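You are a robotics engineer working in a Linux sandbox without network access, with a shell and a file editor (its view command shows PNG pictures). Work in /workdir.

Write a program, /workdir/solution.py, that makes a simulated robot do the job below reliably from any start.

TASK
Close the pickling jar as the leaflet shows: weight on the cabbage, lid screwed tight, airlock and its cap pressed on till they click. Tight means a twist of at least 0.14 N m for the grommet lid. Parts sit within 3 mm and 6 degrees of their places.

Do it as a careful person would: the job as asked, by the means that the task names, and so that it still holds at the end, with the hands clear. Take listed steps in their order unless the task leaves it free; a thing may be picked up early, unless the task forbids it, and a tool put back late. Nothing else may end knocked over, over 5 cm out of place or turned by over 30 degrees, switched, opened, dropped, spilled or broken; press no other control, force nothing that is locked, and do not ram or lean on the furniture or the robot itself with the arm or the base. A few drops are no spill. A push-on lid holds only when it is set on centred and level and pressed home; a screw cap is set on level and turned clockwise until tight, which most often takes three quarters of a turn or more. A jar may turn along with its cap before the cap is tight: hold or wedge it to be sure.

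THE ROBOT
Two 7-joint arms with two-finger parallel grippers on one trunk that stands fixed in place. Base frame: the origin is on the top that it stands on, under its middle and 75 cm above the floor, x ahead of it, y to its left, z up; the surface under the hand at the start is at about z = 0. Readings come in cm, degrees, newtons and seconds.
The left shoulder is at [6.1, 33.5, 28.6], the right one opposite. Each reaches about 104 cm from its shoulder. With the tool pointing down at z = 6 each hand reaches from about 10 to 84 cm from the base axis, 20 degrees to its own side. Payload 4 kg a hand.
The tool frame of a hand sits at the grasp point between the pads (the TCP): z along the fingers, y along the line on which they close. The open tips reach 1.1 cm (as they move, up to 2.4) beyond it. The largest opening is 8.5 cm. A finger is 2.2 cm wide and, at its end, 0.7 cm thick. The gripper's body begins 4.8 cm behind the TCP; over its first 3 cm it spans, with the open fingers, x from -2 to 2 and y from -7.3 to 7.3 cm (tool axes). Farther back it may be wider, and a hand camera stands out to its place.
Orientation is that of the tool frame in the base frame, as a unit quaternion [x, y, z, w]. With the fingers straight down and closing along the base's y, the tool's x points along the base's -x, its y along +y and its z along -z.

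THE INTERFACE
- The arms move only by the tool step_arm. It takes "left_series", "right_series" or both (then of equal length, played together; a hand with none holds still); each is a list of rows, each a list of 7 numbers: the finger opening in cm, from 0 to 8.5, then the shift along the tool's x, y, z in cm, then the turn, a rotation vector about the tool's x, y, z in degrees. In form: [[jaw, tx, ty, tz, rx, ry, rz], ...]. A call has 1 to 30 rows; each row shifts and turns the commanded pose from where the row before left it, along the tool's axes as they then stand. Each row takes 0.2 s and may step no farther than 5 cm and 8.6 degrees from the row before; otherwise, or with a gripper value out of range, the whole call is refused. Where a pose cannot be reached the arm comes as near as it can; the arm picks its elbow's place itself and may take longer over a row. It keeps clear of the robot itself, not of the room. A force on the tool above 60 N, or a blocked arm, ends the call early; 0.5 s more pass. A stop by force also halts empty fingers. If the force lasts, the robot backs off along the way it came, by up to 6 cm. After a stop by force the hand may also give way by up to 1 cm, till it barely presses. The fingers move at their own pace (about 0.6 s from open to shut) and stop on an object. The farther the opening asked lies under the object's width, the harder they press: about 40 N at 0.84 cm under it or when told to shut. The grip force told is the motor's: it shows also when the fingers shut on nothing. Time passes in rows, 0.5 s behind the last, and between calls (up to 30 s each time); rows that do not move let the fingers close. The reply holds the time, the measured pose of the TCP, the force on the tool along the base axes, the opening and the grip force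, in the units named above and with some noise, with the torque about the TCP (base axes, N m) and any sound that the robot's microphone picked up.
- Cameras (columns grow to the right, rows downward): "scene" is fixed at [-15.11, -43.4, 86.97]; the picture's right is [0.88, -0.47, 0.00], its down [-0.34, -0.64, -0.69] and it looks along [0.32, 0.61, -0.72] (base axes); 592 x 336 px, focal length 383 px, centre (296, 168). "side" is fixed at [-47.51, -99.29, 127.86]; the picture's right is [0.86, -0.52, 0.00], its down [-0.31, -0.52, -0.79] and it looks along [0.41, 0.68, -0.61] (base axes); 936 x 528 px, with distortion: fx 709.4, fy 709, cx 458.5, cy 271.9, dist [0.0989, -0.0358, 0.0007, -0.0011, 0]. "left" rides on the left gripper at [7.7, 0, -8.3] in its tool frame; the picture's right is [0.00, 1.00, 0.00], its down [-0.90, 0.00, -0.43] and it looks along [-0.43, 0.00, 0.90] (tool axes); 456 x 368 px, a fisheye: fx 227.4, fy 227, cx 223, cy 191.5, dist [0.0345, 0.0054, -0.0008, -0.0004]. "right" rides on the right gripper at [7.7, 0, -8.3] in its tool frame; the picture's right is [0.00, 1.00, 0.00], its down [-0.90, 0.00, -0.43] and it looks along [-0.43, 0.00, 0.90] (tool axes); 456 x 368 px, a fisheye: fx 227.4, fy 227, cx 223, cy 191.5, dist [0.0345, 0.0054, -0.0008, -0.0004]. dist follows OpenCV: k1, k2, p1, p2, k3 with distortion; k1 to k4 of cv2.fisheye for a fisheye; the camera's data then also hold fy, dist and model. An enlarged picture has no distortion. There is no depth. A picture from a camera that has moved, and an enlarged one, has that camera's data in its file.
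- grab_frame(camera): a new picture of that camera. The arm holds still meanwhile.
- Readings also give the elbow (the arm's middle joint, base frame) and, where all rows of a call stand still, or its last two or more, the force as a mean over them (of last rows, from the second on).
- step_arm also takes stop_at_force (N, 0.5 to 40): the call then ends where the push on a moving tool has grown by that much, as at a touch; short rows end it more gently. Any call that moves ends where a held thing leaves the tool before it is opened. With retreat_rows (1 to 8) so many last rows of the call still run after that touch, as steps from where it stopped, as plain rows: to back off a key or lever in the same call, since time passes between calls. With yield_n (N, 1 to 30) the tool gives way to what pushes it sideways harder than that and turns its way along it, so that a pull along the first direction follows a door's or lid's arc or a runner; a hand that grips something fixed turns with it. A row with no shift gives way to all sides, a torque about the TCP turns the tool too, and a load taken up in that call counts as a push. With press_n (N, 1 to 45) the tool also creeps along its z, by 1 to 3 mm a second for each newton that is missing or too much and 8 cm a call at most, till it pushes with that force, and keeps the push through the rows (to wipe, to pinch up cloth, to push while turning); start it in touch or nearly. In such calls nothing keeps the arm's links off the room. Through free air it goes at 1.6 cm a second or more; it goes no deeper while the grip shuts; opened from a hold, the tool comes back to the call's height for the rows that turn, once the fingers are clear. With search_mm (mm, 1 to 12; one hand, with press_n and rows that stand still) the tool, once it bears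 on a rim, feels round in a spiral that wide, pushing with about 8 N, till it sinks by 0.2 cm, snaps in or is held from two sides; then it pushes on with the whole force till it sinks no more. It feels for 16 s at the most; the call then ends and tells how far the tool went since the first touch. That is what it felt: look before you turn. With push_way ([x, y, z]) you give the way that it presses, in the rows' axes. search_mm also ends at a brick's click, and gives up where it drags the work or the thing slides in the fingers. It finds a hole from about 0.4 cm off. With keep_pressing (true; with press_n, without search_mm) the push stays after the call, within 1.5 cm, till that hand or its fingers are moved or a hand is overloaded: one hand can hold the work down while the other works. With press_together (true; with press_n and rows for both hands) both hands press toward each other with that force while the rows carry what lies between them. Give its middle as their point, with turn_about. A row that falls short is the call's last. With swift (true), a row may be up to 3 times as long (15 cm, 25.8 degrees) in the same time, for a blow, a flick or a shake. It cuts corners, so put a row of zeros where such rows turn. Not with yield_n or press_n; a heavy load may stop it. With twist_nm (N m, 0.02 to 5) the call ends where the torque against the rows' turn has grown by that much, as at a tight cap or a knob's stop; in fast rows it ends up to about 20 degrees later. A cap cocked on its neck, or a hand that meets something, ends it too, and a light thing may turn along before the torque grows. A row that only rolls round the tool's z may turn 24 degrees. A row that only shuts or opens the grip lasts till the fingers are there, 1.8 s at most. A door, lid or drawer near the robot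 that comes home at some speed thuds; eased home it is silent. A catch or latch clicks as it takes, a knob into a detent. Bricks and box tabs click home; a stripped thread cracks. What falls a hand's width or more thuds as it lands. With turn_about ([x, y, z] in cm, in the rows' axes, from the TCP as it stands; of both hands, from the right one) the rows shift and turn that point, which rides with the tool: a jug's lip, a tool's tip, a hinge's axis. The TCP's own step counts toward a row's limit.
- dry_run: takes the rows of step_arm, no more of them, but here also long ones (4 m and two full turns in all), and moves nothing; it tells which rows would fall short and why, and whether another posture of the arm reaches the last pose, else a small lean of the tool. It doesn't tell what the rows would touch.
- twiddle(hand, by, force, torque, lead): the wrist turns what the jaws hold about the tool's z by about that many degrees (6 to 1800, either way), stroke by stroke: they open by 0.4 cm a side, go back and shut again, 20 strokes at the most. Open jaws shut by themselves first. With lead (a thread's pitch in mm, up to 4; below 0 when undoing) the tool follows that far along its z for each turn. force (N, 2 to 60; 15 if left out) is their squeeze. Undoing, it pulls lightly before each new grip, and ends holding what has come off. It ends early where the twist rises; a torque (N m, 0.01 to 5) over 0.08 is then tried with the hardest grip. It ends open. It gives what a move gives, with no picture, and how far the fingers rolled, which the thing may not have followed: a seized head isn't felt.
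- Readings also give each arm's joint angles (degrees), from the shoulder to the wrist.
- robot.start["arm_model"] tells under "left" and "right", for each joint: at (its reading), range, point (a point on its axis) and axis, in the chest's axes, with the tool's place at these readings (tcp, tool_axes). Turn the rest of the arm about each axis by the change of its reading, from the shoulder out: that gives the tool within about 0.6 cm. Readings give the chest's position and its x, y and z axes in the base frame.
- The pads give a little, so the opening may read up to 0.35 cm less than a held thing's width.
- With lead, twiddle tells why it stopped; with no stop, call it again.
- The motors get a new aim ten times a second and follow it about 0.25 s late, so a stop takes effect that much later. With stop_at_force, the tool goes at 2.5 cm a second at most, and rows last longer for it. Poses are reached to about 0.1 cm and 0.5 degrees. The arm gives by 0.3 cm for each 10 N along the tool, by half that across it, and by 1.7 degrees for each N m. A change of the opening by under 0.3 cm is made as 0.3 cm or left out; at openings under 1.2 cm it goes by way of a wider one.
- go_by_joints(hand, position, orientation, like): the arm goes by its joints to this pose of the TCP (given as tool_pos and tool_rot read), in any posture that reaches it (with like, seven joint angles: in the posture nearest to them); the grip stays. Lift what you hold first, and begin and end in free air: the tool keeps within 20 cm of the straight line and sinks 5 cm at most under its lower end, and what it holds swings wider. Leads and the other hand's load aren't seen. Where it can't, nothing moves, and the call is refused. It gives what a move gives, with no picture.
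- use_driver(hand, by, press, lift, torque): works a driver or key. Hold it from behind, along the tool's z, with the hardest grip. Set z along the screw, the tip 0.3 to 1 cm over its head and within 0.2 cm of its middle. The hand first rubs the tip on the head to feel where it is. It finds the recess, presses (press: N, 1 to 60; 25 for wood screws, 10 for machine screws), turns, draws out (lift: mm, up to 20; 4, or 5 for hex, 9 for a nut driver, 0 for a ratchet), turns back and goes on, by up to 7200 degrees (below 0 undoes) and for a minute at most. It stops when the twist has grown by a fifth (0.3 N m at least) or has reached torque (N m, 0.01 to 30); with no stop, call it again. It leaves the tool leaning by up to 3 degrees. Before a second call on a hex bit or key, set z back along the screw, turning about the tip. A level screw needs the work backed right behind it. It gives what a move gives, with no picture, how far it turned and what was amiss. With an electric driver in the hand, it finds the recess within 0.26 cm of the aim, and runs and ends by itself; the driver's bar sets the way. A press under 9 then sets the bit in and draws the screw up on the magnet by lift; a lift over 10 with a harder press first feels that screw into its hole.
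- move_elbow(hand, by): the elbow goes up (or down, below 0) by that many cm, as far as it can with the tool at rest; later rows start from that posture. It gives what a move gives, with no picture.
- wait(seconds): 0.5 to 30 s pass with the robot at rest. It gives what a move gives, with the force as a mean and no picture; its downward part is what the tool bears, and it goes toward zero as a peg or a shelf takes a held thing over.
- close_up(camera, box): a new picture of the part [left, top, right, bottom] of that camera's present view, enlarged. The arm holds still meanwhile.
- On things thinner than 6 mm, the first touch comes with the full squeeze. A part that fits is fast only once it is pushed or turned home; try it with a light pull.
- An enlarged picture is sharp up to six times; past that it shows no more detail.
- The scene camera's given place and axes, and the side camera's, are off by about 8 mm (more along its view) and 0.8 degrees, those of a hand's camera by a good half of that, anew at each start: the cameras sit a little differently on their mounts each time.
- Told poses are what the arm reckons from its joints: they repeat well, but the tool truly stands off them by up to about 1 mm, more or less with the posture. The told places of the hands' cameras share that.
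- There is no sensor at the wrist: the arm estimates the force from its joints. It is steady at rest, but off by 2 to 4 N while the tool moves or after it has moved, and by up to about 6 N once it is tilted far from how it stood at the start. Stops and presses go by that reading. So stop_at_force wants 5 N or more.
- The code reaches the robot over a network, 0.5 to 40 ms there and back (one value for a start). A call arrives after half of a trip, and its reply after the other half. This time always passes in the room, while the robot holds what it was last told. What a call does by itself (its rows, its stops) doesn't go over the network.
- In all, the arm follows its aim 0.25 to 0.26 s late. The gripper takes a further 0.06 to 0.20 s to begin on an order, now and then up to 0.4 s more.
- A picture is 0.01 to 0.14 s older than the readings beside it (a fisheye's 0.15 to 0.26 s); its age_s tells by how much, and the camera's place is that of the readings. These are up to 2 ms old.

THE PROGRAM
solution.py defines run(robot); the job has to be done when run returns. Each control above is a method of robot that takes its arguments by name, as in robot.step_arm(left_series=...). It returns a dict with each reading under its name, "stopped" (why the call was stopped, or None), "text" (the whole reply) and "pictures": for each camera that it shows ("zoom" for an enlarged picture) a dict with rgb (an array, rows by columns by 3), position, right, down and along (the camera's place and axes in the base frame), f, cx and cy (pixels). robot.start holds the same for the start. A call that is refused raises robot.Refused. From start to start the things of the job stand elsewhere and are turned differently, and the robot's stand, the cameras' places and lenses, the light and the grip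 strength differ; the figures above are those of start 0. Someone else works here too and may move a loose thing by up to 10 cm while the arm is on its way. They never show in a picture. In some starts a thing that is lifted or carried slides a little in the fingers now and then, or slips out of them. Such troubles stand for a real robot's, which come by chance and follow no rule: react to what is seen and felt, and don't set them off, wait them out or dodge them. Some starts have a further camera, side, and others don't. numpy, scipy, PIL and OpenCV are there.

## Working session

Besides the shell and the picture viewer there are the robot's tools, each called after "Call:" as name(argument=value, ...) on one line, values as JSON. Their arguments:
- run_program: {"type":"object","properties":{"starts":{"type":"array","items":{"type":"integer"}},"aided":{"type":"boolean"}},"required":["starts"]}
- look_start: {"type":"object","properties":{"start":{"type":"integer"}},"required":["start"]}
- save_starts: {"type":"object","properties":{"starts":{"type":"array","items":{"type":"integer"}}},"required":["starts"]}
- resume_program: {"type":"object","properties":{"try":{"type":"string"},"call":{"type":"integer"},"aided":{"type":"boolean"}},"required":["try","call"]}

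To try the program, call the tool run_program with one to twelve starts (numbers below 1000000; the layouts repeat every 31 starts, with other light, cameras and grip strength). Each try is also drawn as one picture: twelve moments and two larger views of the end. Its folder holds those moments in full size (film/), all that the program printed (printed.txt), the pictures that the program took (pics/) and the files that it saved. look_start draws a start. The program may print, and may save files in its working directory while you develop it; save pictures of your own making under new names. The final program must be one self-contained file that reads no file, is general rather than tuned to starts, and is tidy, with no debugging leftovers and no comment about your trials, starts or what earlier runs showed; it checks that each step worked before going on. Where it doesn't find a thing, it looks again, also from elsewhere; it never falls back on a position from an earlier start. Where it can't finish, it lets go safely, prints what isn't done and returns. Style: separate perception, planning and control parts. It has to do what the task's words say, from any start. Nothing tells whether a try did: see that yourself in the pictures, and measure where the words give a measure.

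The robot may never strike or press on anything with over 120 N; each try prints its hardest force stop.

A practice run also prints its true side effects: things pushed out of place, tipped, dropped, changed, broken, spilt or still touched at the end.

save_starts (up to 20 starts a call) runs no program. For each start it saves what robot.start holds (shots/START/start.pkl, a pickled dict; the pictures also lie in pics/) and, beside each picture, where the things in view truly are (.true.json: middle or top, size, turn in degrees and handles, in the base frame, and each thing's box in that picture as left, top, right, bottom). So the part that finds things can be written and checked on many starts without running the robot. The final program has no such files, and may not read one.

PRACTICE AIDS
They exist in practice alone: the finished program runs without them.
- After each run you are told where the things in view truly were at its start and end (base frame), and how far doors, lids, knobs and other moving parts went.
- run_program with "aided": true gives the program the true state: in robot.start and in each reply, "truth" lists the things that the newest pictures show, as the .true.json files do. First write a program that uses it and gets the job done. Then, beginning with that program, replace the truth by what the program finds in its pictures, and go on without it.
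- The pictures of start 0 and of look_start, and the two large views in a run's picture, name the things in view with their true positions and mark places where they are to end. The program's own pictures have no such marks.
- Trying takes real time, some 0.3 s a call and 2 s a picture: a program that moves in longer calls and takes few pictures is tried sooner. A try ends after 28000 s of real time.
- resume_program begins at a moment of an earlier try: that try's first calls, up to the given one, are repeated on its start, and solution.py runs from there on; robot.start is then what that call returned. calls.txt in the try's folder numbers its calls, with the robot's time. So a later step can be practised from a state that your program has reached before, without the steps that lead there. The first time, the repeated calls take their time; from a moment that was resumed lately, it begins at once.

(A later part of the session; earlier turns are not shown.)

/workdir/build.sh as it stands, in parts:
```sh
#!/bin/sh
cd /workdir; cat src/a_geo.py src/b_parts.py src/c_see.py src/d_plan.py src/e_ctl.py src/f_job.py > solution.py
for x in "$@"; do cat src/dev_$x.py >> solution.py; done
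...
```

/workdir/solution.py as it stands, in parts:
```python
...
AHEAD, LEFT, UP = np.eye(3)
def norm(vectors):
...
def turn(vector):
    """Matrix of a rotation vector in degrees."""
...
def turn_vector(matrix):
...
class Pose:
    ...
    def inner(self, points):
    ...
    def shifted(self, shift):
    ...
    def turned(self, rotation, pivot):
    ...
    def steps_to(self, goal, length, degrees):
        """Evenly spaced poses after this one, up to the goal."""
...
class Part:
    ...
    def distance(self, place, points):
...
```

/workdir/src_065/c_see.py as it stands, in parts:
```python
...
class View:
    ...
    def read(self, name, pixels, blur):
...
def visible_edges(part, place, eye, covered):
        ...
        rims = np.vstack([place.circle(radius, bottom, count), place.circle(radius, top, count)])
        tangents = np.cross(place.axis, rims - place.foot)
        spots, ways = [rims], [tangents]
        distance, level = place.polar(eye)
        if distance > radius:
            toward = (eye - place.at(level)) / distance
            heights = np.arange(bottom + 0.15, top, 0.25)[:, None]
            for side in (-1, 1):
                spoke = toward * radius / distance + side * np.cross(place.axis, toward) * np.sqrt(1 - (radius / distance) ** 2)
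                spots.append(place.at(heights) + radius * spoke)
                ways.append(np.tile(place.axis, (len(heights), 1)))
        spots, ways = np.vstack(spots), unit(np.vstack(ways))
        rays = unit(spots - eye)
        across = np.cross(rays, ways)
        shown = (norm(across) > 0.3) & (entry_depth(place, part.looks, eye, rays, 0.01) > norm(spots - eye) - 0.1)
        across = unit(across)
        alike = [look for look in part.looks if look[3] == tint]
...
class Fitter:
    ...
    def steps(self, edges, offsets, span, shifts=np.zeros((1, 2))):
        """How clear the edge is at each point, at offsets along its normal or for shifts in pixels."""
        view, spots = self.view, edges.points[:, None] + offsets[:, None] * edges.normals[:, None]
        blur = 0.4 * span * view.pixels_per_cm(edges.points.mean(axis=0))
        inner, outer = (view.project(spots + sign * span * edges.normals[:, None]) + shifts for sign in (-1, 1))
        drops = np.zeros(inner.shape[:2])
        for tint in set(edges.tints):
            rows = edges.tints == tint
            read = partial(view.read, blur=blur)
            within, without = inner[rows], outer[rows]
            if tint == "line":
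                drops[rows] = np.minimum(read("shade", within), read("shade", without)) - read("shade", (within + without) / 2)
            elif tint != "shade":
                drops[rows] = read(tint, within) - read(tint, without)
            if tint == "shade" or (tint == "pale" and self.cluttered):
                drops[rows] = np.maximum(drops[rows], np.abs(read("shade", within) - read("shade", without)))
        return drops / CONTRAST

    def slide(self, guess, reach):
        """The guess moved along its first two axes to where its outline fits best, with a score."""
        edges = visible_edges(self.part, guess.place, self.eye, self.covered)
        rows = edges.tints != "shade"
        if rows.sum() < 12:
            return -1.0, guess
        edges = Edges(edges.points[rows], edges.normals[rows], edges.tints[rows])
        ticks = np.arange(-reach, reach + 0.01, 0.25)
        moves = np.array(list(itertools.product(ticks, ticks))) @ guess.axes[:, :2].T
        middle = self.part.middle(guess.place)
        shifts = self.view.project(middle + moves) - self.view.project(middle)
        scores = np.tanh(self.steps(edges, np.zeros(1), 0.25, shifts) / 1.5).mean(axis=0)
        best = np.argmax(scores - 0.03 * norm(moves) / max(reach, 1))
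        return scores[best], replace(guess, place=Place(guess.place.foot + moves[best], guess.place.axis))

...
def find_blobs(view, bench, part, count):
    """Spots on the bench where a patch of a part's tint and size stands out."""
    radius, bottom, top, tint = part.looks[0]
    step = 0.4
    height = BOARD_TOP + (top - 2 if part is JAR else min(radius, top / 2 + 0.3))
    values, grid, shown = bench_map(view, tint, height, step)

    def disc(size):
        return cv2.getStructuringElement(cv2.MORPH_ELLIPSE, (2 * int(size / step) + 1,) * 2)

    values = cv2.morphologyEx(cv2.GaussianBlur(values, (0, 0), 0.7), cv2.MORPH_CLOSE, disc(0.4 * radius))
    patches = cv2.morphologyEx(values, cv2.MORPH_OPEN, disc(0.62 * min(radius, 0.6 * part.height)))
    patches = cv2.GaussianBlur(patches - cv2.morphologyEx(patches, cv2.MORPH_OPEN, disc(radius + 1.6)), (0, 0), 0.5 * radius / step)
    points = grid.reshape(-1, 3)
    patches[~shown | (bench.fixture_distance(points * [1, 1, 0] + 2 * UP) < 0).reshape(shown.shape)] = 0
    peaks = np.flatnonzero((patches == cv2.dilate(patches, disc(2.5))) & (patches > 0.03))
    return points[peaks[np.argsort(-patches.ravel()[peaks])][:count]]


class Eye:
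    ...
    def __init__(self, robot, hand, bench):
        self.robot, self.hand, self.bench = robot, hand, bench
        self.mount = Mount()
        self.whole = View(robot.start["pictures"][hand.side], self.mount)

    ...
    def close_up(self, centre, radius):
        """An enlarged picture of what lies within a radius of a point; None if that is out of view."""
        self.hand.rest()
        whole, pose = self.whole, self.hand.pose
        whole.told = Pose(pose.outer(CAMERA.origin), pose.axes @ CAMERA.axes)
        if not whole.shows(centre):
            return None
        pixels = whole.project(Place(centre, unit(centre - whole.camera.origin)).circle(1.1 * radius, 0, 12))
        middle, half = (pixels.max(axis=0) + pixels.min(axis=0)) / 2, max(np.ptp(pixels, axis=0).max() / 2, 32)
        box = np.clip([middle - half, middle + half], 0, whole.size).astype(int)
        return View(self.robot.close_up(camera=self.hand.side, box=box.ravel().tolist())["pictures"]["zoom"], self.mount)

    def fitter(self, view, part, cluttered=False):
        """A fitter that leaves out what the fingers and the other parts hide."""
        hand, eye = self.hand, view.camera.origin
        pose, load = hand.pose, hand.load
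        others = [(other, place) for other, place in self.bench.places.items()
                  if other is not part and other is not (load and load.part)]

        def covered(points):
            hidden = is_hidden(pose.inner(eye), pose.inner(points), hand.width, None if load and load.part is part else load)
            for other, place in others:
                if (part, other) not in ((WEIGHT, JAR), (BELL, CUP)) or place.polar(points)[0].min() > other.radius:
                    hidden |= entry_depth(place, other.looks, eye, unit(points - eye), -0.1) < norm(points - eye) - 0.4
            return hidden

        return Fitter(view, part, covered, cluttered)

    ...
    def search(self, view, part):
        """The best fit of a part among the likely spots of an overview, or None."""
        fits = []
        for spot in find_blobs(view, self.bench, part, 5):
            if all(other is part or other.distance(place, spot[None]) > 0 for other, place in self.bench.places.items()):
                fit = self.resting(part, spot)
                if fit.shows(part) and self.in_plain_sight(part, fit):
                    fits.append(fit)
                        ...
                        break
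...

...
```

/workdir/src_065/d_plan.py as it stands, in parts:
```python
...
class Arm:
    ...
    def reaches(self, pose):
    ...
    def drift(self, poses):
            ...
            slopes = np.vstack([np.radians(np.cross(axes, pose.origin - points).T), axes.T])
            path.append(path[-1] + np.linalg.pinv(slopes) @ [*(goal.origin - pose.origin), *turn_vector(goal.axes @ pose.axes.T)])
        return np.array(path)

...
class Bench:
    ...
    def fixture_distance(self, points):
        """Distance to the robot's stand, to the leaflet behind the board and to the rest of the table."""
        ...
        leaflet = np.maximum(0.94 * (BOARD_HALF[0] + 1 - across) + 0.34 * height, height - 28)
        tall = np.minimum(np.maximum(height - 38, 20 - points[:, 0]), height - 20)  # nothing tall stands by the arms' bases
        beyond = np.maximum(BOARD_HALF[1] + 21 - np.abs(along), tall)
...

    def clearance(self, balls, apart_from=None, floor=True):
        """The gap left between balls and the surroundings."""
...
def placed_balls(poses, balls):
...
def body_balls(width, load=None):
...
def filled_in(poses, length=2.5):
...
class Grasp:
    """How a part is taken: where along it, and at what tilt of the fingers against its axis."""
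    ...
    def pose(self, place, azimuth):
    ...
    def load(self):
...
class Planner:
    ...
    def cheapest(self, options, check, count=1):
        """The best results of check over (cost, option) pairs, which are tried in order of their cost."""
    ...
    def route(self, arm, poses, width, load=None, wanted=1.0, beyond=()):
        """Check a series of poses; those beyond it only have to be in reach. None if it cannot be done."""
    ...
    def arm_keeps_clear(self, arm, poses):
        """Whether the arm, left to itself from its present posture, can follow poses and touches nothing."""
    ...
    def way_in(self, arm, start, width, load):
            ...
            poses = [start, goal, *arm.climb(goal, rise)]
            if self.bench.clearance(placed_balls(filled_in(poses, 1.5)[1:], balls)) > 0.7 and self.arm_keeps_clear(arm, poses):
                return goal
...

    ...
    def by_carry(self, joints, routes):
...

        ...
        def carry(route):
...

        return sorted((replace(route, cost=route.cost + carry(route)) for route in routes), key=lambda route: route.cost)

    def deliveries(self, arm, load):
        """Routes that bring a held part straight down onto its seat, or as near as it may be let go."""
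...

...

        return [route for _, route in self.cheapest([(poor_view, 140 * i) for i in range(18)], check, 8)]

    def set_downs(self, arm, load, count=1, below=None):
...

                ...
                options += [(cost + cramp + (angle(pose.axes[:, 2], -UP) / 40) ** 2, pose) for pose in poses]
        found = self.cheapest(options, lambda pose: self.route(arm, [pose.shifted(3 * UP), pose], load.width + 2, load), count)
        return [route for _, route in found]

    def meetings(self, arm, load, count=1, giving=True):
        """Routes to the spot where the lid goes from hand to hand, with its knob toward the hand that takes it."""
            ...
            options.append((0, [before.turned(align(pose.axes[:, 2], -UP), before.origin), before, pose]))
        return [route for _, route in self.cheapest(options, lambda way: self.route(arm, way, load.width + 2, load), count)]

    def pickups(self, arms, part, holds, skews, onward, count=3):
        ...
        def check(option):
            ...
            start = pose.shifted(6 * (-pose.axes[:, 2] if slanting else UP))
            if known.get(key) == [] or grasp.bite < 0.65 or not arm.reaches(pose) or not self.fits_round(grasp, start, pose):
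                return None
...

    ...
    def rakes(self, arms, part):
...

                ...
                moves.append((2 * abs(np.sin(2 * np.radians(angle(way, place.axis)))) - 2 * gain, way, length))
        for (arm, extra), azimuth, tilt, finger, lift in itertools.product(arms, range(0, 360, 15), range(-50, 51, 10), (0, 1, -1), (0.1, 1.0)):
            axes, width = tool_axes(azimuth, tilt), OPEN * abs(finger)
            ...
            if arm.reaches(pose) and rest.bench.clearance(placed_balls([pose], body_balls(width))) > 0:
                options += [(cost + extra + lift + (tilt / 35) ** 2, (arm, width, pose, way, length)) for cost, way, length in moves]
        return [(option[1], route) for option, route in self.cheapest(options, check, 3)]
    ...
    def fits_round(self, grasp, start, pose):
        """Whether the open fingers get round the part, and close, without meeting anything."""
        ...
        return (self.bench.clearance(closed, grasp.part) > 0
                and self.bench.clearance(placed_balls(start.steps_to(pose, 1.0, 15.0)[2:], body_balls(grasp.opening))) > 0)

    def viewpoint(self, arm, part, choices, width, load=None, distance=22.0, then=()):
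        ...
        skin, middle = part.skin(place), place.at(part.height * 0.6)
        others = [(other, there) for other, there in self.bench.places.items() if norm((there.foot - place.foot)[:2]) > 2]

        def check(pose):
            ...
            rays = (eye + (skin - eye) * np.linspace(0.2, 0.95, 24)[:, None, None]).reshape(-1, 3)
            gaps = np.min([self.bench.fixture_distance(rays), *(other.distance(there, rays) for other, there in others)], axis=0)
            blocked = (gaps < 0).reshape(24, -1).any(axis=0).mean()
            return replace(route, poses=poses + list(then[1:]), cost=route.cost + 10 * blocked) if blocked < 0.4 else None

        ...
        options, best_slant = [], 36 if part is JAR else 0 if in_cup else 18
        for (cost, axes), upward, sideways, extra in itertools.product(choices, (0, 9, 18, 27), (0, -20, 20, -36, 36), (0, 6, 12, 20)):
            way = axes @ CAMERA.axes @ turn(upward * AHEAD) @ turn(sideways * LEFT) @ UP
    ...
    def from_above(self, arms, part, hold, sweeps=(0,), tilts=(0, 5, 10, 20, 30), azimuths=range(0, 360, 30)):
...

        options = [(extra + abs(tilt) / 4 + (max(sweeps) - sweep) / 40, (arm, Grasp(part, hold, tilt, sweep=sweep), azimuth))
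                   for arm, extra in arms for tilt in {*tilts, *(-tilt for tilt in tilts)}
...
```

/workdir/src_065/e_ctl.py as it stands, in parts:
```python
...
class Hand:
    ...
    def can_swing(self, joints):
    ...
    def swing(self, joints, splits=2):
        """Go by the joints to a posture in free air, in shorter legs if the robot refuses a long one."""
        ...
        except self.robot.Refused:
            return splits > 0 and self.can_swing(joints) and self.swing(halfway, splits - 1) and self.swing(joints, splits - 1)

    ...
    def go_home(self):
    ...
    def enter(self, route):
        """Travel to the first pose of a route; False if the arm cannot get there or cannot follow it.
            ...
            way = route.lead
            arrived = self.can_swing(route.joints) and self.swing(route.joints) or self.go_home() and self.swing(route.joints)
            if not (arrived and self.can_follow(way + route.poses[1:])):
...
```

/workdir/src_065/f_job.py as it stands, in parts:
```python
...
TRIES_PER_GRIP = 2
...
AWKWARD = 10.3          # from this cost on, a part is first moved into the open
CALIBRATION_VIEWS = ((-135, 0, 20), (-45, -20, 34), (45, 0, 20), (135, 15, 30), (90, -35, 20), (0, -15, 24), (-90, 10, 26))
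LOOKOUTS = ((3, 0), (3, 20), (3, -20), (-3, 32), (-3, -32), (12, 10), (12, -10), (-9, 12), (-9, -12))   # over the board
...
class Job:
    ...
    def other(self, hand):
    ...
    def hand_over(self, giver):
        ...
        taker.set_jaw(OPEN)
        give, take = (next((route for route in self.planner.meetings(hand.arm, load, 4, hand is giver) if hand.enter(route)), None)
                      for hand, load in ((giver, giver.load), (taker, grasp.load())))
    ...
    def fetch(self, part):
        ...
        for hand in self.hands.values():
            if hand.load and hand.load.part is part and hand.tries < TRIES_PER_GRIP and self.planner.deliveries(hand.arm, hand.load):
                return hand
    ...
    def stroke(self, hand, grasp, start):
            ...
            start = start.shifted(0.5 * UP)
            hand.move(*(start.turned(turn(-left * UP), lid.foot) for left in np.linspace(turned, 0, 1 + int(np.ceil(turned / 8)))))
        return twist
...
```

```bash
cd /workdir && cp solution.py /tmp/before.py && python3 - <<'E'
import re
def brk(file, before, after, indent):
    p='src/'+file; s=open(p).read()
    a=before+' '+after
    assert s.count(a)==1,(a,s.count(a))
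    open(p,'w').write(s.replace(a,before+'\n'+' '*indent+after))
def sub(file,a,b):
    p='src/'+file; s=open(p).read()
    assert s.count(a)==1,(a,s.count(a))
    open(p,'w').write(s.replace(a,b))
c,d,e,f='c_see.py','d_plan.py','e_ctl.py','f_job.py'
sub(c,"spoke = toward * radius / distance + side * np.cross(place.axis, toward) * np.sqrt(1 - (radius / distance) ** 2)",
 "spoke = (toward * radius / distance\n                         + side * np.cross(place.axis, toward) * np.sqrt(1 - (radius / distance) ** 2))")
sub(c,'drops[rows] = np.minimum(read("shade", within), read("shade", without)) - read("shade", (within + without) / 2)',
 'drops[rows] = (np.minimum(read("shade", within), read("shade", without))\n                               - read("shade", (within + without) / 2))')
brk(c,"cv2.MORPH_OPEN, disc(radius + 1.6)),","(0, 0), 0.5 * radius / step)",31)
brk(c,'box=box.ravel().tolist())["pictures"]["zoom"],',"self.mount)",20)
brk(c,"pose.inner(points), hand.width,","None if load and load.part is part else load)",31)
brk(c,"other.distance(place, spot[None]) > 0","for other, place in",19)
sub(d,"            path.append(path[-1] + np.linalg.pinv(slopes) @ [*(goal.origin - pose.origin), *turn_vector(goal.axes @ pose.axes.T)])",
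 "            path.append(path[-1] + np.linalg.pinv(slopes) @ [*(goal.origin - pose.origin),\n                                                             *turn_vector(goal.axes @ pose.axes.T)])")
sub(d,"        tall = np.minimum(np.maximum(height - 38, 20 - points[:, 0]), height - 20)  # nothing tall stands by the arms' bases",
 "        tall = np.minimum(np.maximum(height - 38, 20 - points[:, 0]), height - 20)  # room above, and by the shoulders")
sub(d,"if self.bench.clearance(placed_balls(filled_in(poses, 1.5)[1:], balls)) > 0.7 and self.arm_keeps_clear(arm, poses):",
 "if (self.bench.clearance(placed_balls(filled_in(poses, 1.5)[1:], balls)) > 0.7\n                    and self.arm_keeps_clear(arm, poses)):")
brk(d,"carry(route)) for route in routes),","key=lambda route: route.cost)",22)
sub(d,"found = self.cheapest(options, lambda pose: self.route(arm, [pose.shifted(3 * UP), pose], load.width + 2, load), count)",
 "found = self.cheapest(\n            options, lambda pose: self.route(arm, [pose.shifted(3 * UP), pose], load.width + 2, load), count)")
sub(d,"return [route for _, route in self.cheapest(options, lambda way: self.route(arm, way, load.width + 2, load), count)]",
 "return [route for _, route in\n                self.cheapest(options, lambda way: self.route(arm, way, load.width + 2, load), count)]")
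sub(d,"if known.get(key) == [] or grasp.bite < 0.65 or not arm.reaches(pose) or not self.fits_round(grasp, start, pose):",
 "if (known.get(key) == [] or grasp.bite < 0.65\n                    or not arm.reaches(pose) or not self.fits_round(grasp, start, pose)):")
sub(d,"itertools.product(arms, range(0, 360, 15), range(-50, 51, 10), (0, 1, -1), (0.1, 1.0)):",
 "itertools.product(\n                arms, range(0, 360, 15), range(-50, 51, 10), (0, 1, -1), (0.1, 1.0)):")
brk(d,"(arm, width, pose, way, length))","for cost, way, length in moves]",28)
sub(d,"and self.bench.clearance(placed_balls(start.steps_to(pose, 1.0, 15.0)[2:], body_balls(grasp.opening))) > 0)",
 "and self.bench.clearance(placed_balls(start.steps_to(pose, 1.0, 15.0)[2:],\n                                                      body_balls(grasp.opening))) > 0)")
brk(d,"for other, there in self.bench.places.items()","if norm((there.foot - place.foot)[:2]) > 2]",18)
brk(d,"np.min([self.bench.fixture_distance(rays),","*(other.distance(there, rays)",27)
sub(d,"return replace(route, poses=poses + list(then[1:]), cost=route.cost + 10 * blocked) if blocked < 0.4 else None",
 "return (replace(route, poses=poses + list(then[1:]), cost=route.cost + 10 * blocked)\n                    if blocked < 0.4 else None)")
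sub(d,"itertools.product(choices, (0, 9, 18, 27), (0, -20, 20, -36, 36), (0, 6, 12, 20)):",
 "itertools.product(\n                choices, (0, 9, 18, 27), (0, -20, 20, -36, 36), (0, 6, 12, 20)):")
brk(d,"(max(sweeps) - sweep) / 40,","(arm, Grasp(part, hold, tilt, sweep=sweep), azimuth))",20)
sub(e,"return splits > 0 and self.can_swing(joints) and self.swing(halfway, splits - 1) and self.swing(joints, splits - 1)",
 "return (splits > 0 and self.can_swing(joints)\n                    and self.swing(halfway, splits - 1) and self.swing(joints, splits - 1))")
sub(e,"arrived = self.can_swing(route.joints) and self.swing(route.joints) or self.go_home() and self.swing(route.joints)",
 "arrived = (self.can_swing(route.joints) and self.swing(route.joints)\n                       or self.go_home() and self.swing(route.joints))")
brk(f,"(135, 15, 30),","(90, -35, 20)",21)
brk(f,"self.planner.meetings(hand.arm, load, 4, hand is giver)","if hand.enter(route)), None)",28)
sub(f,"if hand.load and hand.load.part is part and hand.tries < TRIES_PER_GRIP and self.planner.deliveries(hand.arm, hand.load):",
 "if (hand.load and hand.load.part is part and hand.tries < TRIES_PER_GRIP\n                    and self.planner.deliveries(hand.arm, hand.load)):")
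brk(f,"start.turned(turn(-left * UP), lid.foot)","for left in",24)
E
./build.sh && python3 - <<'E'
import ast
a,b=(ast.dump(ast.parse(open(p).read())) for p in ('/tmp/before.py','/workdir/solution.py'))
print('same tree:',a==b)
L=open('/workdir/solution.py').read().splitlines()
print(len(L),[ (i,len(l)) for i,l in enumerate(L,1) if len(l)>120])
E
sed -i 's/    radius, bottom, top, tint = part.looks\[0\]/    radius, _, top, tint = part.looks[0]/' src/c_see.py && ./build.sh && python3 -c "import solution; print('imports')" && tail -5 solution.py && md5sum solution.py && cp solution.py solution_final_a.py
```

```text
same tree: True
2142 []
imports
            print("Not done: " + "; ".join(name for name, _ in steps) if steps else "The jar is closed.")


def run(robot):
    Job(robot).do()
18a6760ee0b8a2fb9d09fcc459c32fb8  solution.py
```

Call:
run_program(starts=[20,21,22,23,24,25,26,27,28,29,30], aided=false)

```text
start 20: the program ran to its end; ended at 615 s after 391 calls; force stops 0; side effects: none; picture: runs/066_start20/film.png
truly, at the start (base frame, cm): pickling jar middle [21.9, 1.2, 7.8], turned -89.0 degrees; pickle weight middle [27.2, -14.4, 2.9], turned -157.0 degrees; float bell middle [17.7, -8.9, 3.7], turned 3.0 degrees; grommet lid middle [25.6, 21.9, 2.9], turned -56.0 degrees; airlock cup middle [11.8, 22.0, 2.8], turned 169.0 degrees; vent cap middle [16.9, -15.1, 2.1], turned 136.0 degrees; pickling leaflet middle [50.5, 3.0, 13.3], turned -90.0 degrees; masa ball middle [50.1, 29.9, 3.3]; nutcracker lever middle [40.8, 60.0, 19.6], turned to -95.0 degrees (shut -95.0, open 0.0); masa ball middle [59.1, 28.9, 3.3]; pastry dough middle [57.1, 44.0, 3.3]; pastry board middle [57.0, 40.0, 0.8], turned 180.0 degrees; pickling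 board middle [25.4, 2.3, 2.1], turned -89.0 degrees; bean jug middle [47.0, -27.1, 4.3], turned -90.0 degrees; butter churn crank middle [72.0, 63.1, 23.7], turned to -0.0 degrees (shut 0.0, open 360.0)
truly, at the end (base frame, cm): pickling jar middle [22.0, 1.4, 7.8], turned -94.0 degrees; pickle weight middle [21.9, 1.4, 12.1], turned -102.0 degrees; float bell middle [22.1, 1.5, 20.7], turned -6.0 degrees; grommet lid middle [22.0, 1.4, 15.1], turned 120.0 degrees; airlock cup middle [22.0, 1.4, 18.7], turned -60.0 degrees; vent cap middle [22.0, 1.4, 23.3], turned -173.0 degrees; cherry stoner plunger middle [27.0, 79.0, 18.7], slid to -0.0 (shut 0.0, open 3.4); pickling board middle [25.4, 2.3, 2.1], turned -89.0 degrees; nutcracker lever middle [40.8, 60.0, 19.6], turned to -95.0 degrees (shut -95.0, open 0.0); pickling leaflet middle [50.5, 3.0, 13.3], turned -90.0 degrees
truly, parts that move: nutcracker lever turns from -95 (shut) to 0 (open) degrees: -95 at the start, -95 to -95 on the way, -95 at the end; butter churn crank turns from 0 (shut) to 360 (open) degrees: -0 at the start, -0 to -0 on the way, -0 at the end; cherry stoner plunger slides from 0 (shut) to 34 (open) mm: -0 at the start, -0 to -0 on the way, -0 at the end
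Trouble: the airlock cup is not quite where it was seen
The jar is closed.

start 21: the program ran to its end; ended at 568 s after 369 calls; force stops 0; side effects: none; picture: runs/066_start21/film.png
truly, at the start (base frame, cm): pickling jar middle [22.0, 2.0, 7.8], turned -90.0 degrees; pickle weight middle [31.4, -17.6, 2.9], turned 12.0 degrees; float bell middle [21.0, 11.4, 3.7], turned -132.0 degrees; grommet lid middle [24.7, 19.6, 2.9], turned 168.0 degrees; airlock cup middle [24.1, 28.3, 2.8], turned -175.0 degrees; vent cap middle [17.8, -17.1, 2.1], turned -166.0 degrees; nutcracker lever middle [40.8, 60.0, 19.6], turned to -95.0 degrees (shut -95.0, open 0.0); pickling leaflet middle [53.1, 2.1, 13.3], turned -88.0 degrees; pickling board middle [25.5, 3.0, 2.1], turned -90.0 degrees; pastry dough middle [57.1, 44.0, 3.3]; butter churn crank middle [72.0, 63.1, 23.7], turned to -0.0 degrees (shut 0.0, open 360.0); masa ball middle [50.1, 29.9, 3.3]; pastry board middle [57.0, 40.0, 0.8], turned 180.0 degrees; scrap cup middle [55.0, 59.5, 3.0], turned 180.0 degrees; masa ball middle [59.1, 28.9, 3.3]; nutcracker middle [28.5, 60.0, 3.4], turned -90.0 degrees
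truly, at the end (base frame, cm): pickling jar middle [22.0, 2.1, 7.8], turned -91.0 degrees; pickle weight middle [22.0, 2.1, 12.1], turned 15.0 degrees; float bell middle [22.1, 2.1, 20.7], turned -114.0 degrees; grommet lid middle [22.0, 2.1, 15.1], turned 2.0 degrees; airlock cup middle [22.0, 2.1, 18.7], turned -58.0 degrees; vent cap middle [22.0, 2.1, 23.3], turned 124.0 degrees; cherry stoner plunger middle [27.0, 79.0, 18.7], slid to -0.0 (shut 0.0, open 3.4); pickling board middle [25.5, 3.0, 2.1], turned -90.0 degrees; nutcracker lever middle [40.8, 60.0, 19.6], turned to -95.0 degrees (shut -95.0, open 0.0); pickling leaflet middle [53.1, 2.1, 13.3], turned -88.0 degrees
truly, parts that move: nutcracker lever turns from -95 (shut) to 0 (open) degrees: -95 at the start, -95 to -95 on the way, -95 at the end; butter churn crank turns from 0 (shut) to 360 (open) degrees: -0 at the start, -0 to -0 on the way, -0 at the end; cherry stoner plunger slides from 0 (shut) to 34 (open) mm: -0 at the start, -0 to -0 on the way, -0 at the end
Trouble: the weight is no longer in the fingers
Trouble: the weight is no longer in the fingers
The jar is closed.

start 22: the program ran to its end; ended at 544 s after 320 calls; force stops 0; side effects: none; picture: runs/066_start22/film.png
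truly, at the start (base frame, cm): pickling jar middle [22.2, -37.9, 7.8], turned -90.0 degrees; pickle weight middle [29.2, -54.1, 2.9], turned 19.0 degrees; float bell middle [21.4, -56.6, 3.7], turned -4.0 degrees; grommet lid middle [26.1, -19.7, 2.9], turned 61.0 degrees; airlock cup middle [15.2, -28.7, 2.8], turned 68.0 degrees; vent cap middle [11.4, -56.7, 1.9], turned 87.0 degrees; nutcracker lever middle [40.8, 20.0, 19.6], turned to -95.0 degrees (shut -95.0, open 0.0); pickling leaflet middle [52.3, -37.4, 13.3], turned -90.0 degrees; masa ball middle [50.1, -10.1, 3.3]; pastry dough middle [57.0, 4.0, 3.3]; masa ball middle [59.1, -11.1, 3.3]; pastry board middle [57.0, 0.0, 0.8], turned 180.0 degrees; butter churn crank middle [72.0, 23.1, 23.7], turned to -0.0 degrees (shut 0.0, open 360.0); pickling board middle [25.7, -37.0, 2.1], turned -90.0 degrees; bean jug middle [47.0, -67.1, 4.3], turned -90.0 degrees
truly, at the end (base frame, cm): pickling jar middle [22.3, -37.9, 7.8], turned -94.0 degrees; pickle weight middle [22.4, -38.0, 12.1], turned -25.0 degrees; float bell middle [22.2, -37.8, 20.7], turned 74.0 degrees; grommet lid middle [22.3, -37.9, 15.1], turned 178.0 degrees; airlock cup middle [22.3, -37.9, 18.7], turned -101.0 degrees; vent cap middle [22.3, -37.9, 23.3], turned 167.0 degrees; pickling board middle [25.7, -37.0, 2.1], turned -90.0 degrees; pickling leaflet middle [52.3, -37.4, 13.3], turned -90.0 degrees; cherry stoner plunger middle [27.0, 39.0, 18.7], slid to -0.0 (shut 0.0, open 3.4)
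truly, parts that move: nutcracker lever turns from -95 (shut) to 0 (open) degrees: -95 at the start, -95 to -95 on the way, -95 at the end; butter churn crank turns from 0 (shut) to 360 (open) degrees: -0 at the start, -0 to -0 on the way, -0 at the end; cherry stoner plunger slides from 0 (shut) to 34 (open) mm: -0 at the start, -0 to -0 on the way, -0 at the end
The jar is closed.

start 23: the program ran to its end; ended at 515 s after 329 calls; force stops 0; side effects: none; picture: runs/066_start23/film.png
truly, at the start (base frame, cm): pickling jar middle [22.0, 2.0, 7.8], turned -90.0 degrees; pickle weight middle [32.7, -17.6, 2.9], turned -11.0 degrees; float bell middle [20.1, -14.8, 3.7], turned -2.0 degrees; grommet lid middle [28.2, 20.7, 2.9], turned 83.0 degrees; airlock cup middle [19.1, 18.5, 2.8], turned -19.0 degrees; vent cap middle [12.6, 6.2, 2.1], turned -178.0 degrees; pickling leaflet middle [51.4, 2.4, 13.3], turned -92.0 degrees; bean jug middle [47.0, -27.1, 4.3], turned -90.0 degrees; masa ball middle [50.1, 29.9, 3.3]; masa ball middle [59.1, 28.9, 3.3]; nutcracker lever middle [40.8, 60.0, 19.6], turned to -95.0 degrees (shut -95.0, open 0.0); pickling board middle [25.5, 3.0, 2.1], turned -90.0 degrees; pastry dough middle [57.0, 44.0, 3.3]; pastry board middle [57.0, 40.0, 0.8], turned 180.0 degrees
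truly, at the end (base frame, cm): pickling jar middle [22.1, 2.2, 7.8], turned -94.0 degrees; pickle weight middle [22.1, 2.2, 12.1], turned -5.0 degrees; float bell middle [22.1, 2.3, 20.7], turned 14.0 degrees; grommet lid middle [22.1, 2.2, 15.1], turned -82.0 degrees; airlock cup middle [22.1, 2.2, 18.7], turned -40.0 degrees; vent cap middle [22.1, 2.2, 23.3], turned 142.0 degrees; cherry stoner plunger middle [27.0, 79.0, 18.7], slid to -0.0 (shut 0.0, open 3.4); pickling board middle [25.5, 3.0, 2.1], turned -90.0 degrees; nutcracker lever middle [40.8, 60.0, 19.6], turned to -95.0 degrees (shut -95.0, open 0.0); pickling leaflet middle [51.4, 2.4, 13.3], turned -92.0 degrees
truly, parts that move: nutcracker lever turns from -95 (shut) to 0 (open) degrees: -95 at the start, -95 to -95 on the way, -95 at the end; cherry stoner plunger slides from 0 (shut) to 34 (open) mm: -0 at the start, -0 to -0 on the way, -0 at the end
Trouble: the airlock cup has slid in the fingers
The jar is closed.

start 24: the program ran to its end; ended at 758 s after 413 calls; force stops 0; side effects: none; picture: runs/066_start24/film.png
truly, at the start (base frame, cm): pickling jar middle [22.0, -38.0, 7.8], turned -90.0 degrees; pickle weight middle [25.0, -50.9, 2.9], turned -167.0 degrees; float bell middle [13.1, -56.6, 3.7], turned 92.0 degrees; grommet lid middle [28.8, -21.6, 2.9], turned -32.0 degrees; airlock cup middle [-1.8, -19.4, 1.8], turned -167.0 degrees; vent cap middle [24.3, -60.9, 2.1], turned 165.0 degrees; nutcracker lever middle [40.8, 20.0, 19.6], turned to -95.0 degrees (shut -95.0, open 0.0); masa ball middle [50.1, -10.1, 3.3]; masa ball middle [59.1, -11.1, 3.3]; pastry dough middle [57.0, 4.0, 3.3]; pastry board middle [57.0, 0.0, 0.8],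 turned 180.0 degrees; butter churn crank middle [72.0, 23.1, 23.7], turned to -0.0 degrees (shut 0.0, open 360.0); bean jug middle [47.0, -67.1, 4.3], turned -90.0 degrees; pickling leaflet middle [53.5, -37.9, 13.3], turned -88.0 degrees; scrap cup middle [55.0, 19.5, 3.0], turned 180.0 degrees
truly, at the end (base frame, cm): pickling jar middle [22.2, -38.0, 7.8], turned -93.0 degrees; pickle weight middle [22.3, -38.0, 12.1], turned -129.0 degrees; float bell middle [22.1, -38.0, 20.7], turned 145.0 degrees; grommet lid middle [22.2, -38.0, 15.1], turned 75.0 degrees; airlock cup middle [22.2, -38.0, 18.7], turned 19.0 degrees; vent cap middle [22.2, -38.0, 23.3], turned -94.0 degrees; pickling board middle [25.5, -37.0, 2.1], turned -90.0 degrees; cherry stoner plunger middle [27.0, 39.0, 18.7], slid to -0.0 (shut 0.0, open 3.4); pickling leaflet middle [53.5, -37.9, 13.3], turned -88.0 degrees
truly, parts that move: nutcracker lever turns from -95 (shut) to 0 (open) degrees: -95 at the start, -95 to -95 on the way, -95 at the end; butter churn crank turns from 0 (shut) to 360 (open) degrees: -0 at the start, -0 to -0 on the way, -0 at the end; cherry stoner plunger slides from 0 (shut) to 34 (open) mm: -0 at the start, -0 to -0 on the way, -0 at the end
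Trouble: the arm cannot bring the airlock cup to the jar
The jar is closed.

start 25: the program ran to its end; ended at 528 s after 335 calls; force stops 0; side effects: none; picture: runs/066_start25/film.png
truly, at the start (base frame, cm): pickling jar middle [27.0, 7.0, 7.8], turned -90.0 degrees; pickle weight middle [38.2, 2.2, 2.9], turned -95.0 degrees; float bell middle [17.5, 5.4, 3.7], turned -85.0 degrees; grommet lid middle [39.0, 16.7, 2.9], turned 81.0 degrees; airlock cup middle [19.8, 15.5, 2.8], turned 91.0 degrees; vent cap middle [22.4, -13.3, 2.1], turned -5.0 degrees; nutcracker lever middle [45.8, 65.0, 19.6], turned to -95.0 degrees (shut -95.0, open 0.0); pickling leaflet middle [58.1, 7.5, 13.3], turned -87.0 degrees; masa ball middle [55.1, 34.9, 3.3]; pickling board middle [30.5, 8.0, 2.1], turned -90.0 degrees; pastry dough middle [62.0, 49.0, 3.3]; bean jug middle [52.0, -22.1, 4.3], turned -90.0 degrees; pastry board middle [62.0, 45.0, 0.8], turned 180.0 degrees; masa ball middle [64.1, 33.9, 3.3]; nutcracker middle [33.5, 65.0, 3.4], turned -90.0 degrees; scrap cup middle [60.0, 64.5, 3.0], turned 180.0 degrees
truly, at the end (base frame, cm): pickling jar middle [27.1, 7.2, 7.8], turned -94.0 degrees; pickle weight middle [27.1, 7.1, 12.1], turned -96.0 degrees; float bell middle [27.2, 7.2, 20.7], turned -115.0 degrees; grommet lid middle [27.1, 7.2, 15.1], turned -123.0 degrees; airlock cup middle [27.1, 7.2, 18.7], turned 160.0 degrees; vent cap middle [27.1, 7.2, 23.3], turned 1.0 degrees; pickling board middle [30.5, 8.0, 2.1], turned -90.0 degrees; cherry stoner plunger middle [32.0, 84.0, 18.7], slid to -0.0 (shut 0.0, open 3.4); nutcracker lever middle [45.8, 65.0, 19.6], turned to -95.0 degrees (shut -95.0, open 0.0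); pickling leaflet middle [58.1, 7.5, 13.3], turned -87.0 degrees
truly, parts that move: nutcracker lever turns from -95 (shut) to 0 (open) degrees: -95 at the start, -95 to -95 on the way, -95 at the end; butter churn crank turns from 0 (shut) to 360 (open) degrees: -0 at the start, -0 to -0 on the way, -0 at the end; cherry stoner plunger slides from 0 (shut) to 34 (open) mm: -0 at the start, -0 to -0 on the way, -0 at the end
Trouble: the weight is no longer in the fingers
The jar is closed.

start 26: the program ran to its end; ended at 581 s after 352 calls; force stops 0; side effects: none; picture: runs/066_start26/film.png
truly, at the start (base frame, cm): pickling jar middle [22.0, 2.0, 7.8], turned -90.0 degrees; pickle weight middle [33.0, 10.2, 2.9], turned -62.0 degrees; float bell middle [20.6, -18.6, 3.7], turned -121.0 degrees; grommet lid middle [23.1, 24.2, 2.9], turned -85.0 degrees; airlock cup middle [36.4, 42.4, 1.8], turned 86.0 degrees; vent cap middle [14.7, -7.9, 2.1], turned 177.0 degrees; pickling leaflet middle [50.5, 3.0, 13.3], turned -90.0 degrees; nutcracker lever middle [40.8, 60.0, 19.6], turned to -95.0 degrees (shut -95.0, open 0.0); bean jug middle [47.0, -27.1, 4.3], turned -90.0 degrees; pickling board middle [25.5, 3.0, 2.1], turned -90.0 degrees; masa ball middle [50.1, 29.9, 3.3]; masa ball middle [59.1, 28.9, 3.3]; pastry dough middle [57.0, 44.0, 3.3]; pastry board middle [57.0, 40.0, 0.8], turned 180.0 degrees; butter churn crank middle [72.0, 63.1, 23.7], turned to -0.0 degrees (shut 0.0, open 360.0)
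truly, at the end (base frame, cm): pickling jar middle [22.1, 2.2, 7.8], turned -92.0 degrees; pickle weight middle [22.1, 2.2, 12.1], turned -23.0 degrees; float bell middle [22.0, 2.2, 20.7], turned -144.0 degrees; grommet lid middle [22.1, 2.2, 15.1], turned 73.0 degrees; airlock cup middle [22.1, 2.2, 18.7], turned -89.0 degrees; vent cap middle [22.1, 2.2, 23.3], turned -173.0 degrees; cherry stoner plunger middle [27.0, 79.0, 18.7], slid to -0.0 (shut 0.0, open 3.4); pickling board middle [25.5, 3.0, 2.1], turned -90.0 degrees; nutcracker lever middle [40.8, 60.0, 19.6], turned to -95.0 degrees (shut -95.0, open 0.0); pickling leaflet middle [50.5, 3.0, 13.3], turned -90.0 degrees
truly, parts that move: nutcracker lever turns from -95 (shut) to 0 (open) degrees: -95 at the start, -95 to -95 on the way, -95 at the end; butter churn crank turns from 0 (shut) to 360 (open) degrees: -0 at the start, -0 to -0 on the way, -0 at the end; cherry stoner plunger slides from 0 (shut) to 34 (open) mm: -0 at the start, -0 to -0 on the way, -0 at the end
The jar is closed.

start 27: the program ran to its end; ended at 697 s after 438 calls; force stops 0; side effects: none; picture: runs/066_start27/film.png
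truly, at the start (base frame, cm): pickling jar middle [22.0, -3.0, 7.8], turned -90.0 degrees; pickle weight middle [23.5, -14.1, 2.9], turned 178.0 degrees; float bell middle [22.3, -24.2, 3.7], turned 15.0 degrees; grommet lid middle [28.5, 14.1, 2.9], turned 2.0 degrees; airlock cup middle [16.4, 12.6, 2.8], turned 45.0 degrees; vent cap middle [12.1, -22.8, 2.1], turned -90.0 degrees; pickling leaflet middle [53.2, -3.2, 13.3], turned -91.0 degrees; bean jug middle [47.0, -32.1, 4.3], turned -90.0 degrees; masa ball middle [50.1, 24.9, 3.3]; masa ball middle [59.1, 23.9, 3.3]; pickling board middle [25.5, -2.0, 2.1], turned -90.0 degrees; pastry board middle [57.0, 35.0, 0.8], turned 180.0 degrees; pastry dough middle [57.1, 39.0, 3.3]
truly, at the end (base frame, cm): pickling jar middle [22.0, -2.9, 7.8], turned -92.0 degrees; pickle weight middle [21.8, -2.7, 12.1], turned 156.0 degrees; float bell middle [22.1, -2.9, 20.7], turned -15.0 degrees; grommet lid middle [22.0, -2.9, 15.1], turned 139.0 degrees; airlock cup middle [22.0, -2.9, 18.7], turned -59.0 degrees; vent cap middle [22.0, -2.9, 23.3], turned -69.0 degrees; pickling board middle [25.5, -2.0, 2.1], turned -90.0 degrees; pickling leaflet middle [53.2, -3.2, 13.3], turned -91.0 degrees
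truly, parts that move: cherry stoner plunger slides from 0 (shut) to 34 (open) mm: -0 at the start, -0 to -0 on the way, -0 at the end; nutcracker lever turns from -95 (shut) to 0 (open) degrees: -95 at the start, -95 to -95 on the way, -95 at the end
Trouble: the fingers did not close on the weight
Trouble: the weight is not quite where it was seen
Trouble: the lid is no longer in the fingers
The jar is closed.

start 28: the program ran to its end; ended at 588 s after 370 calls; force stops 0; side effects: none; picture: runs/066_start28/film.png
truly, at the start (base frame, cm): pickling jar middle [27.0, 7.0, 7.8], turned -90.0 degrees; pickle weight middle [38.6, 6.8, 2.9], turned -71.0 degrees; float bell middle [14.1, 25.3, 1.0], turned -84.0 degrees; grommet lid middle [38.9, 28.5, 2.9], turned 92.0 degrees; airlock cup middle [26.2, 44.1, 1.8], turned -89.0 degrees; vent cap middle [28.6, -14.1, 2.1], turned -23.0 degrees; nutcracker lever middle [45.8, 65.0, 19.6], turned to -95.0 degrees (shut -95.0, open 0.0); pickling leaflet middle [55.5, 8.0, 13.3], turned -90.0 degrees; pickling board middle [30.5, 8.0, 2.1], turned -90.0 degrees; masa ball middle [55.1, 34.9, 3.3]; pastry dough middle [62.1, 49.0, 3.3]; bean jug middle [52.0, -22.1, 4.3], turned -90.0 degrees; nutcracker middle [33.5, 65.0, 3.4], turned -90.0 degrees; pastry board middle [62.0, 45.0, 0.8], turned 180.0 degrees; masa ball middle [64.1, 33.9, 3.3]; scrap cup middle [60.0, 64.5, 3.0], turned 180.0 degrees
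truly, at the end (base frame, cm): pickling jar middle [27.0, 7.2, 7.8], turned -93.0 degrees; pickle weight middle [27.1, 7.1, 12.1], turned -42.0 degrees; float bell middle [27.0, 7.2, 20.7], turned -116.0 degrees; grommet lid middle [27.0, 7.2, 15.1], turned -130.0 degrees; airlock cup middle [27.0, 7.2, 18.7], turned -64.0 degrees; vent cap middle [27.0, 7.2, 23.3], turned -23.0 degrees; pickling board middle [30.5, 8.0, 2.1], turned -90.0 degrees; cherry stoner plunger middle [32.0, 84.0, 18.7], slid to -0.0 (shut 0.0, open 3.4); nutcracker lever middle [45.8, 65.0, 19.6], turned to -95.0 degrees (shut -95.0, open 0.0); pickling leaflet middle [55.5, 8.0, 13.3], turned -90.0 degrees
truly, parts that move: nutcracker lever turns from -95 (shut) to 0 (open) degrees: -95 at the start, -95 to -95 on the way, -95 at the end; cherry stoner plunger slides from 0 (shut) to 34 (open) mm: -0 at the start, -0 to -0 on the way, -0 at the end
Trouble: the fingers did not close on the weight
Trouble: the weight is not quite where it was seen
The jar is closed.

start 29: the program ran to its end; ended at 691 s after 398 calls; force stops 0; side effects: none; picture: runs/066_start29/film.png
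truly, at the start (base frame, cm): pickling jar middle [27.0, -33.0, 7.8], turned -90.0 degrees; pickle weight middle [35.7, -47.6, 2.9], turned 36.0 degrees; float bell middle [13.6, -28.5, 1.0], turned 100.0 degrees; grommet lid middle [30.7, -19.6, 2.9], turned 33.0 degrees; airlock cup middle [20.7, -17.8, 2.8], turned -180.0 degrees; vent cap middle [24.3, -53.0, 2.1], turned 134.0 degrees; nutcracker lever middle [45.8, 25.0, 19.6], turned to -95.0 degrees (shut -95.0, open 0.0); masa ball middle [55.1, -5.1, 3.3]; bean jug middle [52.0, -62.1, 4.3], turned -90.0 degrees; pickling leaflet middle [56.0, -32.8, 13.3], turned -88.0 degrees; masa ball middle [64.1, -6.1, 3.3]; pastry dough middle [62.0, 9.0, 3.3]; pickling board middle [30.5, -32.0, 2.1], turned -90.0 degrees; pastry board middle [62.0, 5.0, 0.8], turned 180.0 degrees
truly, at the end (base frame, cm): pickling jar middle [27.3, -32.8, 7.8], turned -96.0 degrees; pickle weight middle [27.2, -32.8, 12.1], turned 80.0 degrees; float bell middle [27.3, -32.9, 20.7], turned -125.0 degrees; grommet lid middle [27.3, -32.8, 15.1], turned -123.0 degrees; airlock cup middle [27.3, -32.8, 18.7], turned -104.0 degrees; vent cap middle [27.3, -32.8, 23.3], turned -116.0 degrees; pickling board middle [30.5, -32.0, 2.1], turned -90.0 degrees; cherry stoner plunger middle [32.0, 44.0, 18.7], slid to -0.0 (shut 0.0, open 3.4); pickling leaflet middle [56.0, -32.8, 13.3], turned -88.0 degrees
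truly, parts that move: nutcracker lever turns from -95 (shut) to 0 (open) degrees: -95 at the start, -95 to -95 on the way, -95 at the end; cherry stoner plunger slides from 0 (shut) to 34 (open) mm: -0 at the start, -0 to -0 on the way, -0 at the end
The jar is closed.

start 30: the program ran to its end; ended at 695 s after 445 calls; force stops 0; side effects: none; picture: runs/066_start30/film.png
truly, at the start (base frame, cm): pickling jar middle [21.9, 0.8, 7.8], turned -89.0 degrees; pickle weight middle [27.5, 11.0, 2.9], turned 93.0 degrees; float bell middle [20.0, 12.3, 3.7], turned 144.0 degrees; grommet lid middle [21.9, 22.4, 2.9], turned 86.0 degrees; airlock cup middle [14.0, 13.1, 2.8], turned 64.0 degrees; vent cap middle [12.1, -1.3, 2.1], turned 43.0 degrees; pickling leaflet middle [50.8, 2.0, 13.3], turned -91.0 degrees; nutcracker lever middle [40.8, 60.0, 19.6], turned to -95.0 degrees (shut -95.0, open 0.0); pickling board middle [25.3, 1.8, 2.1], turned -89.0 degrees; masa ball middle [50.1, 29.9, 3.3]; bean jug middle [47.0, -27.1, 4.3], turned -90.0 degrees; masa ball middle [59.1, 28.9, 3.3]; pastry dough middle [57.1, 44.0, 3.3]; pastry board middle [57.0, 40.0, 0.8], turned 180.0 degrees; butter churn crank middle [72.0, 63.1, 23.7], turned to -0.0 degrees (shut 0.0, open 360.0); scrap cup middle [55.0, 59.5, 3.0], turned 180.0 degrees
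truly, at the end (base frame, cm): pickling jar middle [21.9, 1.0, 7.8], turned -94.0 degrees; pickle weight middle [21.9, 1.0, 12.1], turned 161.0 degrees; float bell middle [21.9, 1.1, 20.7], turned 137.0 degrees; grommet lid middle [21.9, 1.0, 15.1], turned -123.0 degrees; airlock cup middle [21.9, 1.0, 18.7], turned -51.0 degrees; vent cap middle [21.9, 1.0, 23.3], turned 52.0 degrees; cherry stoner plunger middle [27.0, 79.0, 18.7], slid to -0.0 (shut 0.0, open 3.4); pickling board middle [25.4, 1.8, 2.1], turned -89.0 degrees; nutcracker lever middle [40.8, 60.0, 19.6], turned to -95.0 degrees (shut -95.0, open 0.0); pickling leaflet middle [50.8, 2.0, 13.3], turned -91.0 degrees
truly, parts that move: nutcracker lever turns from -95 (shut) to 0 (open) degrees: -95 at the start, -95 to -95 on the way, -95 at the end; butter churn crank turns from 0 (shut) to 360 (open) degrees: -0 at the start, -0 to -0 on the way, -0 at the end; cherry stoner plunger slides from 0 (shut) to 34 (open) mm: -0 at the start, -0 to -0 on the way, -0 at the end
Trouble: the fingers did not close on the weight
Trouble: the weight is not quite where it was seen
Trouble: the lid is no longer in the fingers
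Trouble: the lid is no longer in the fingers
The jar is closed.
```

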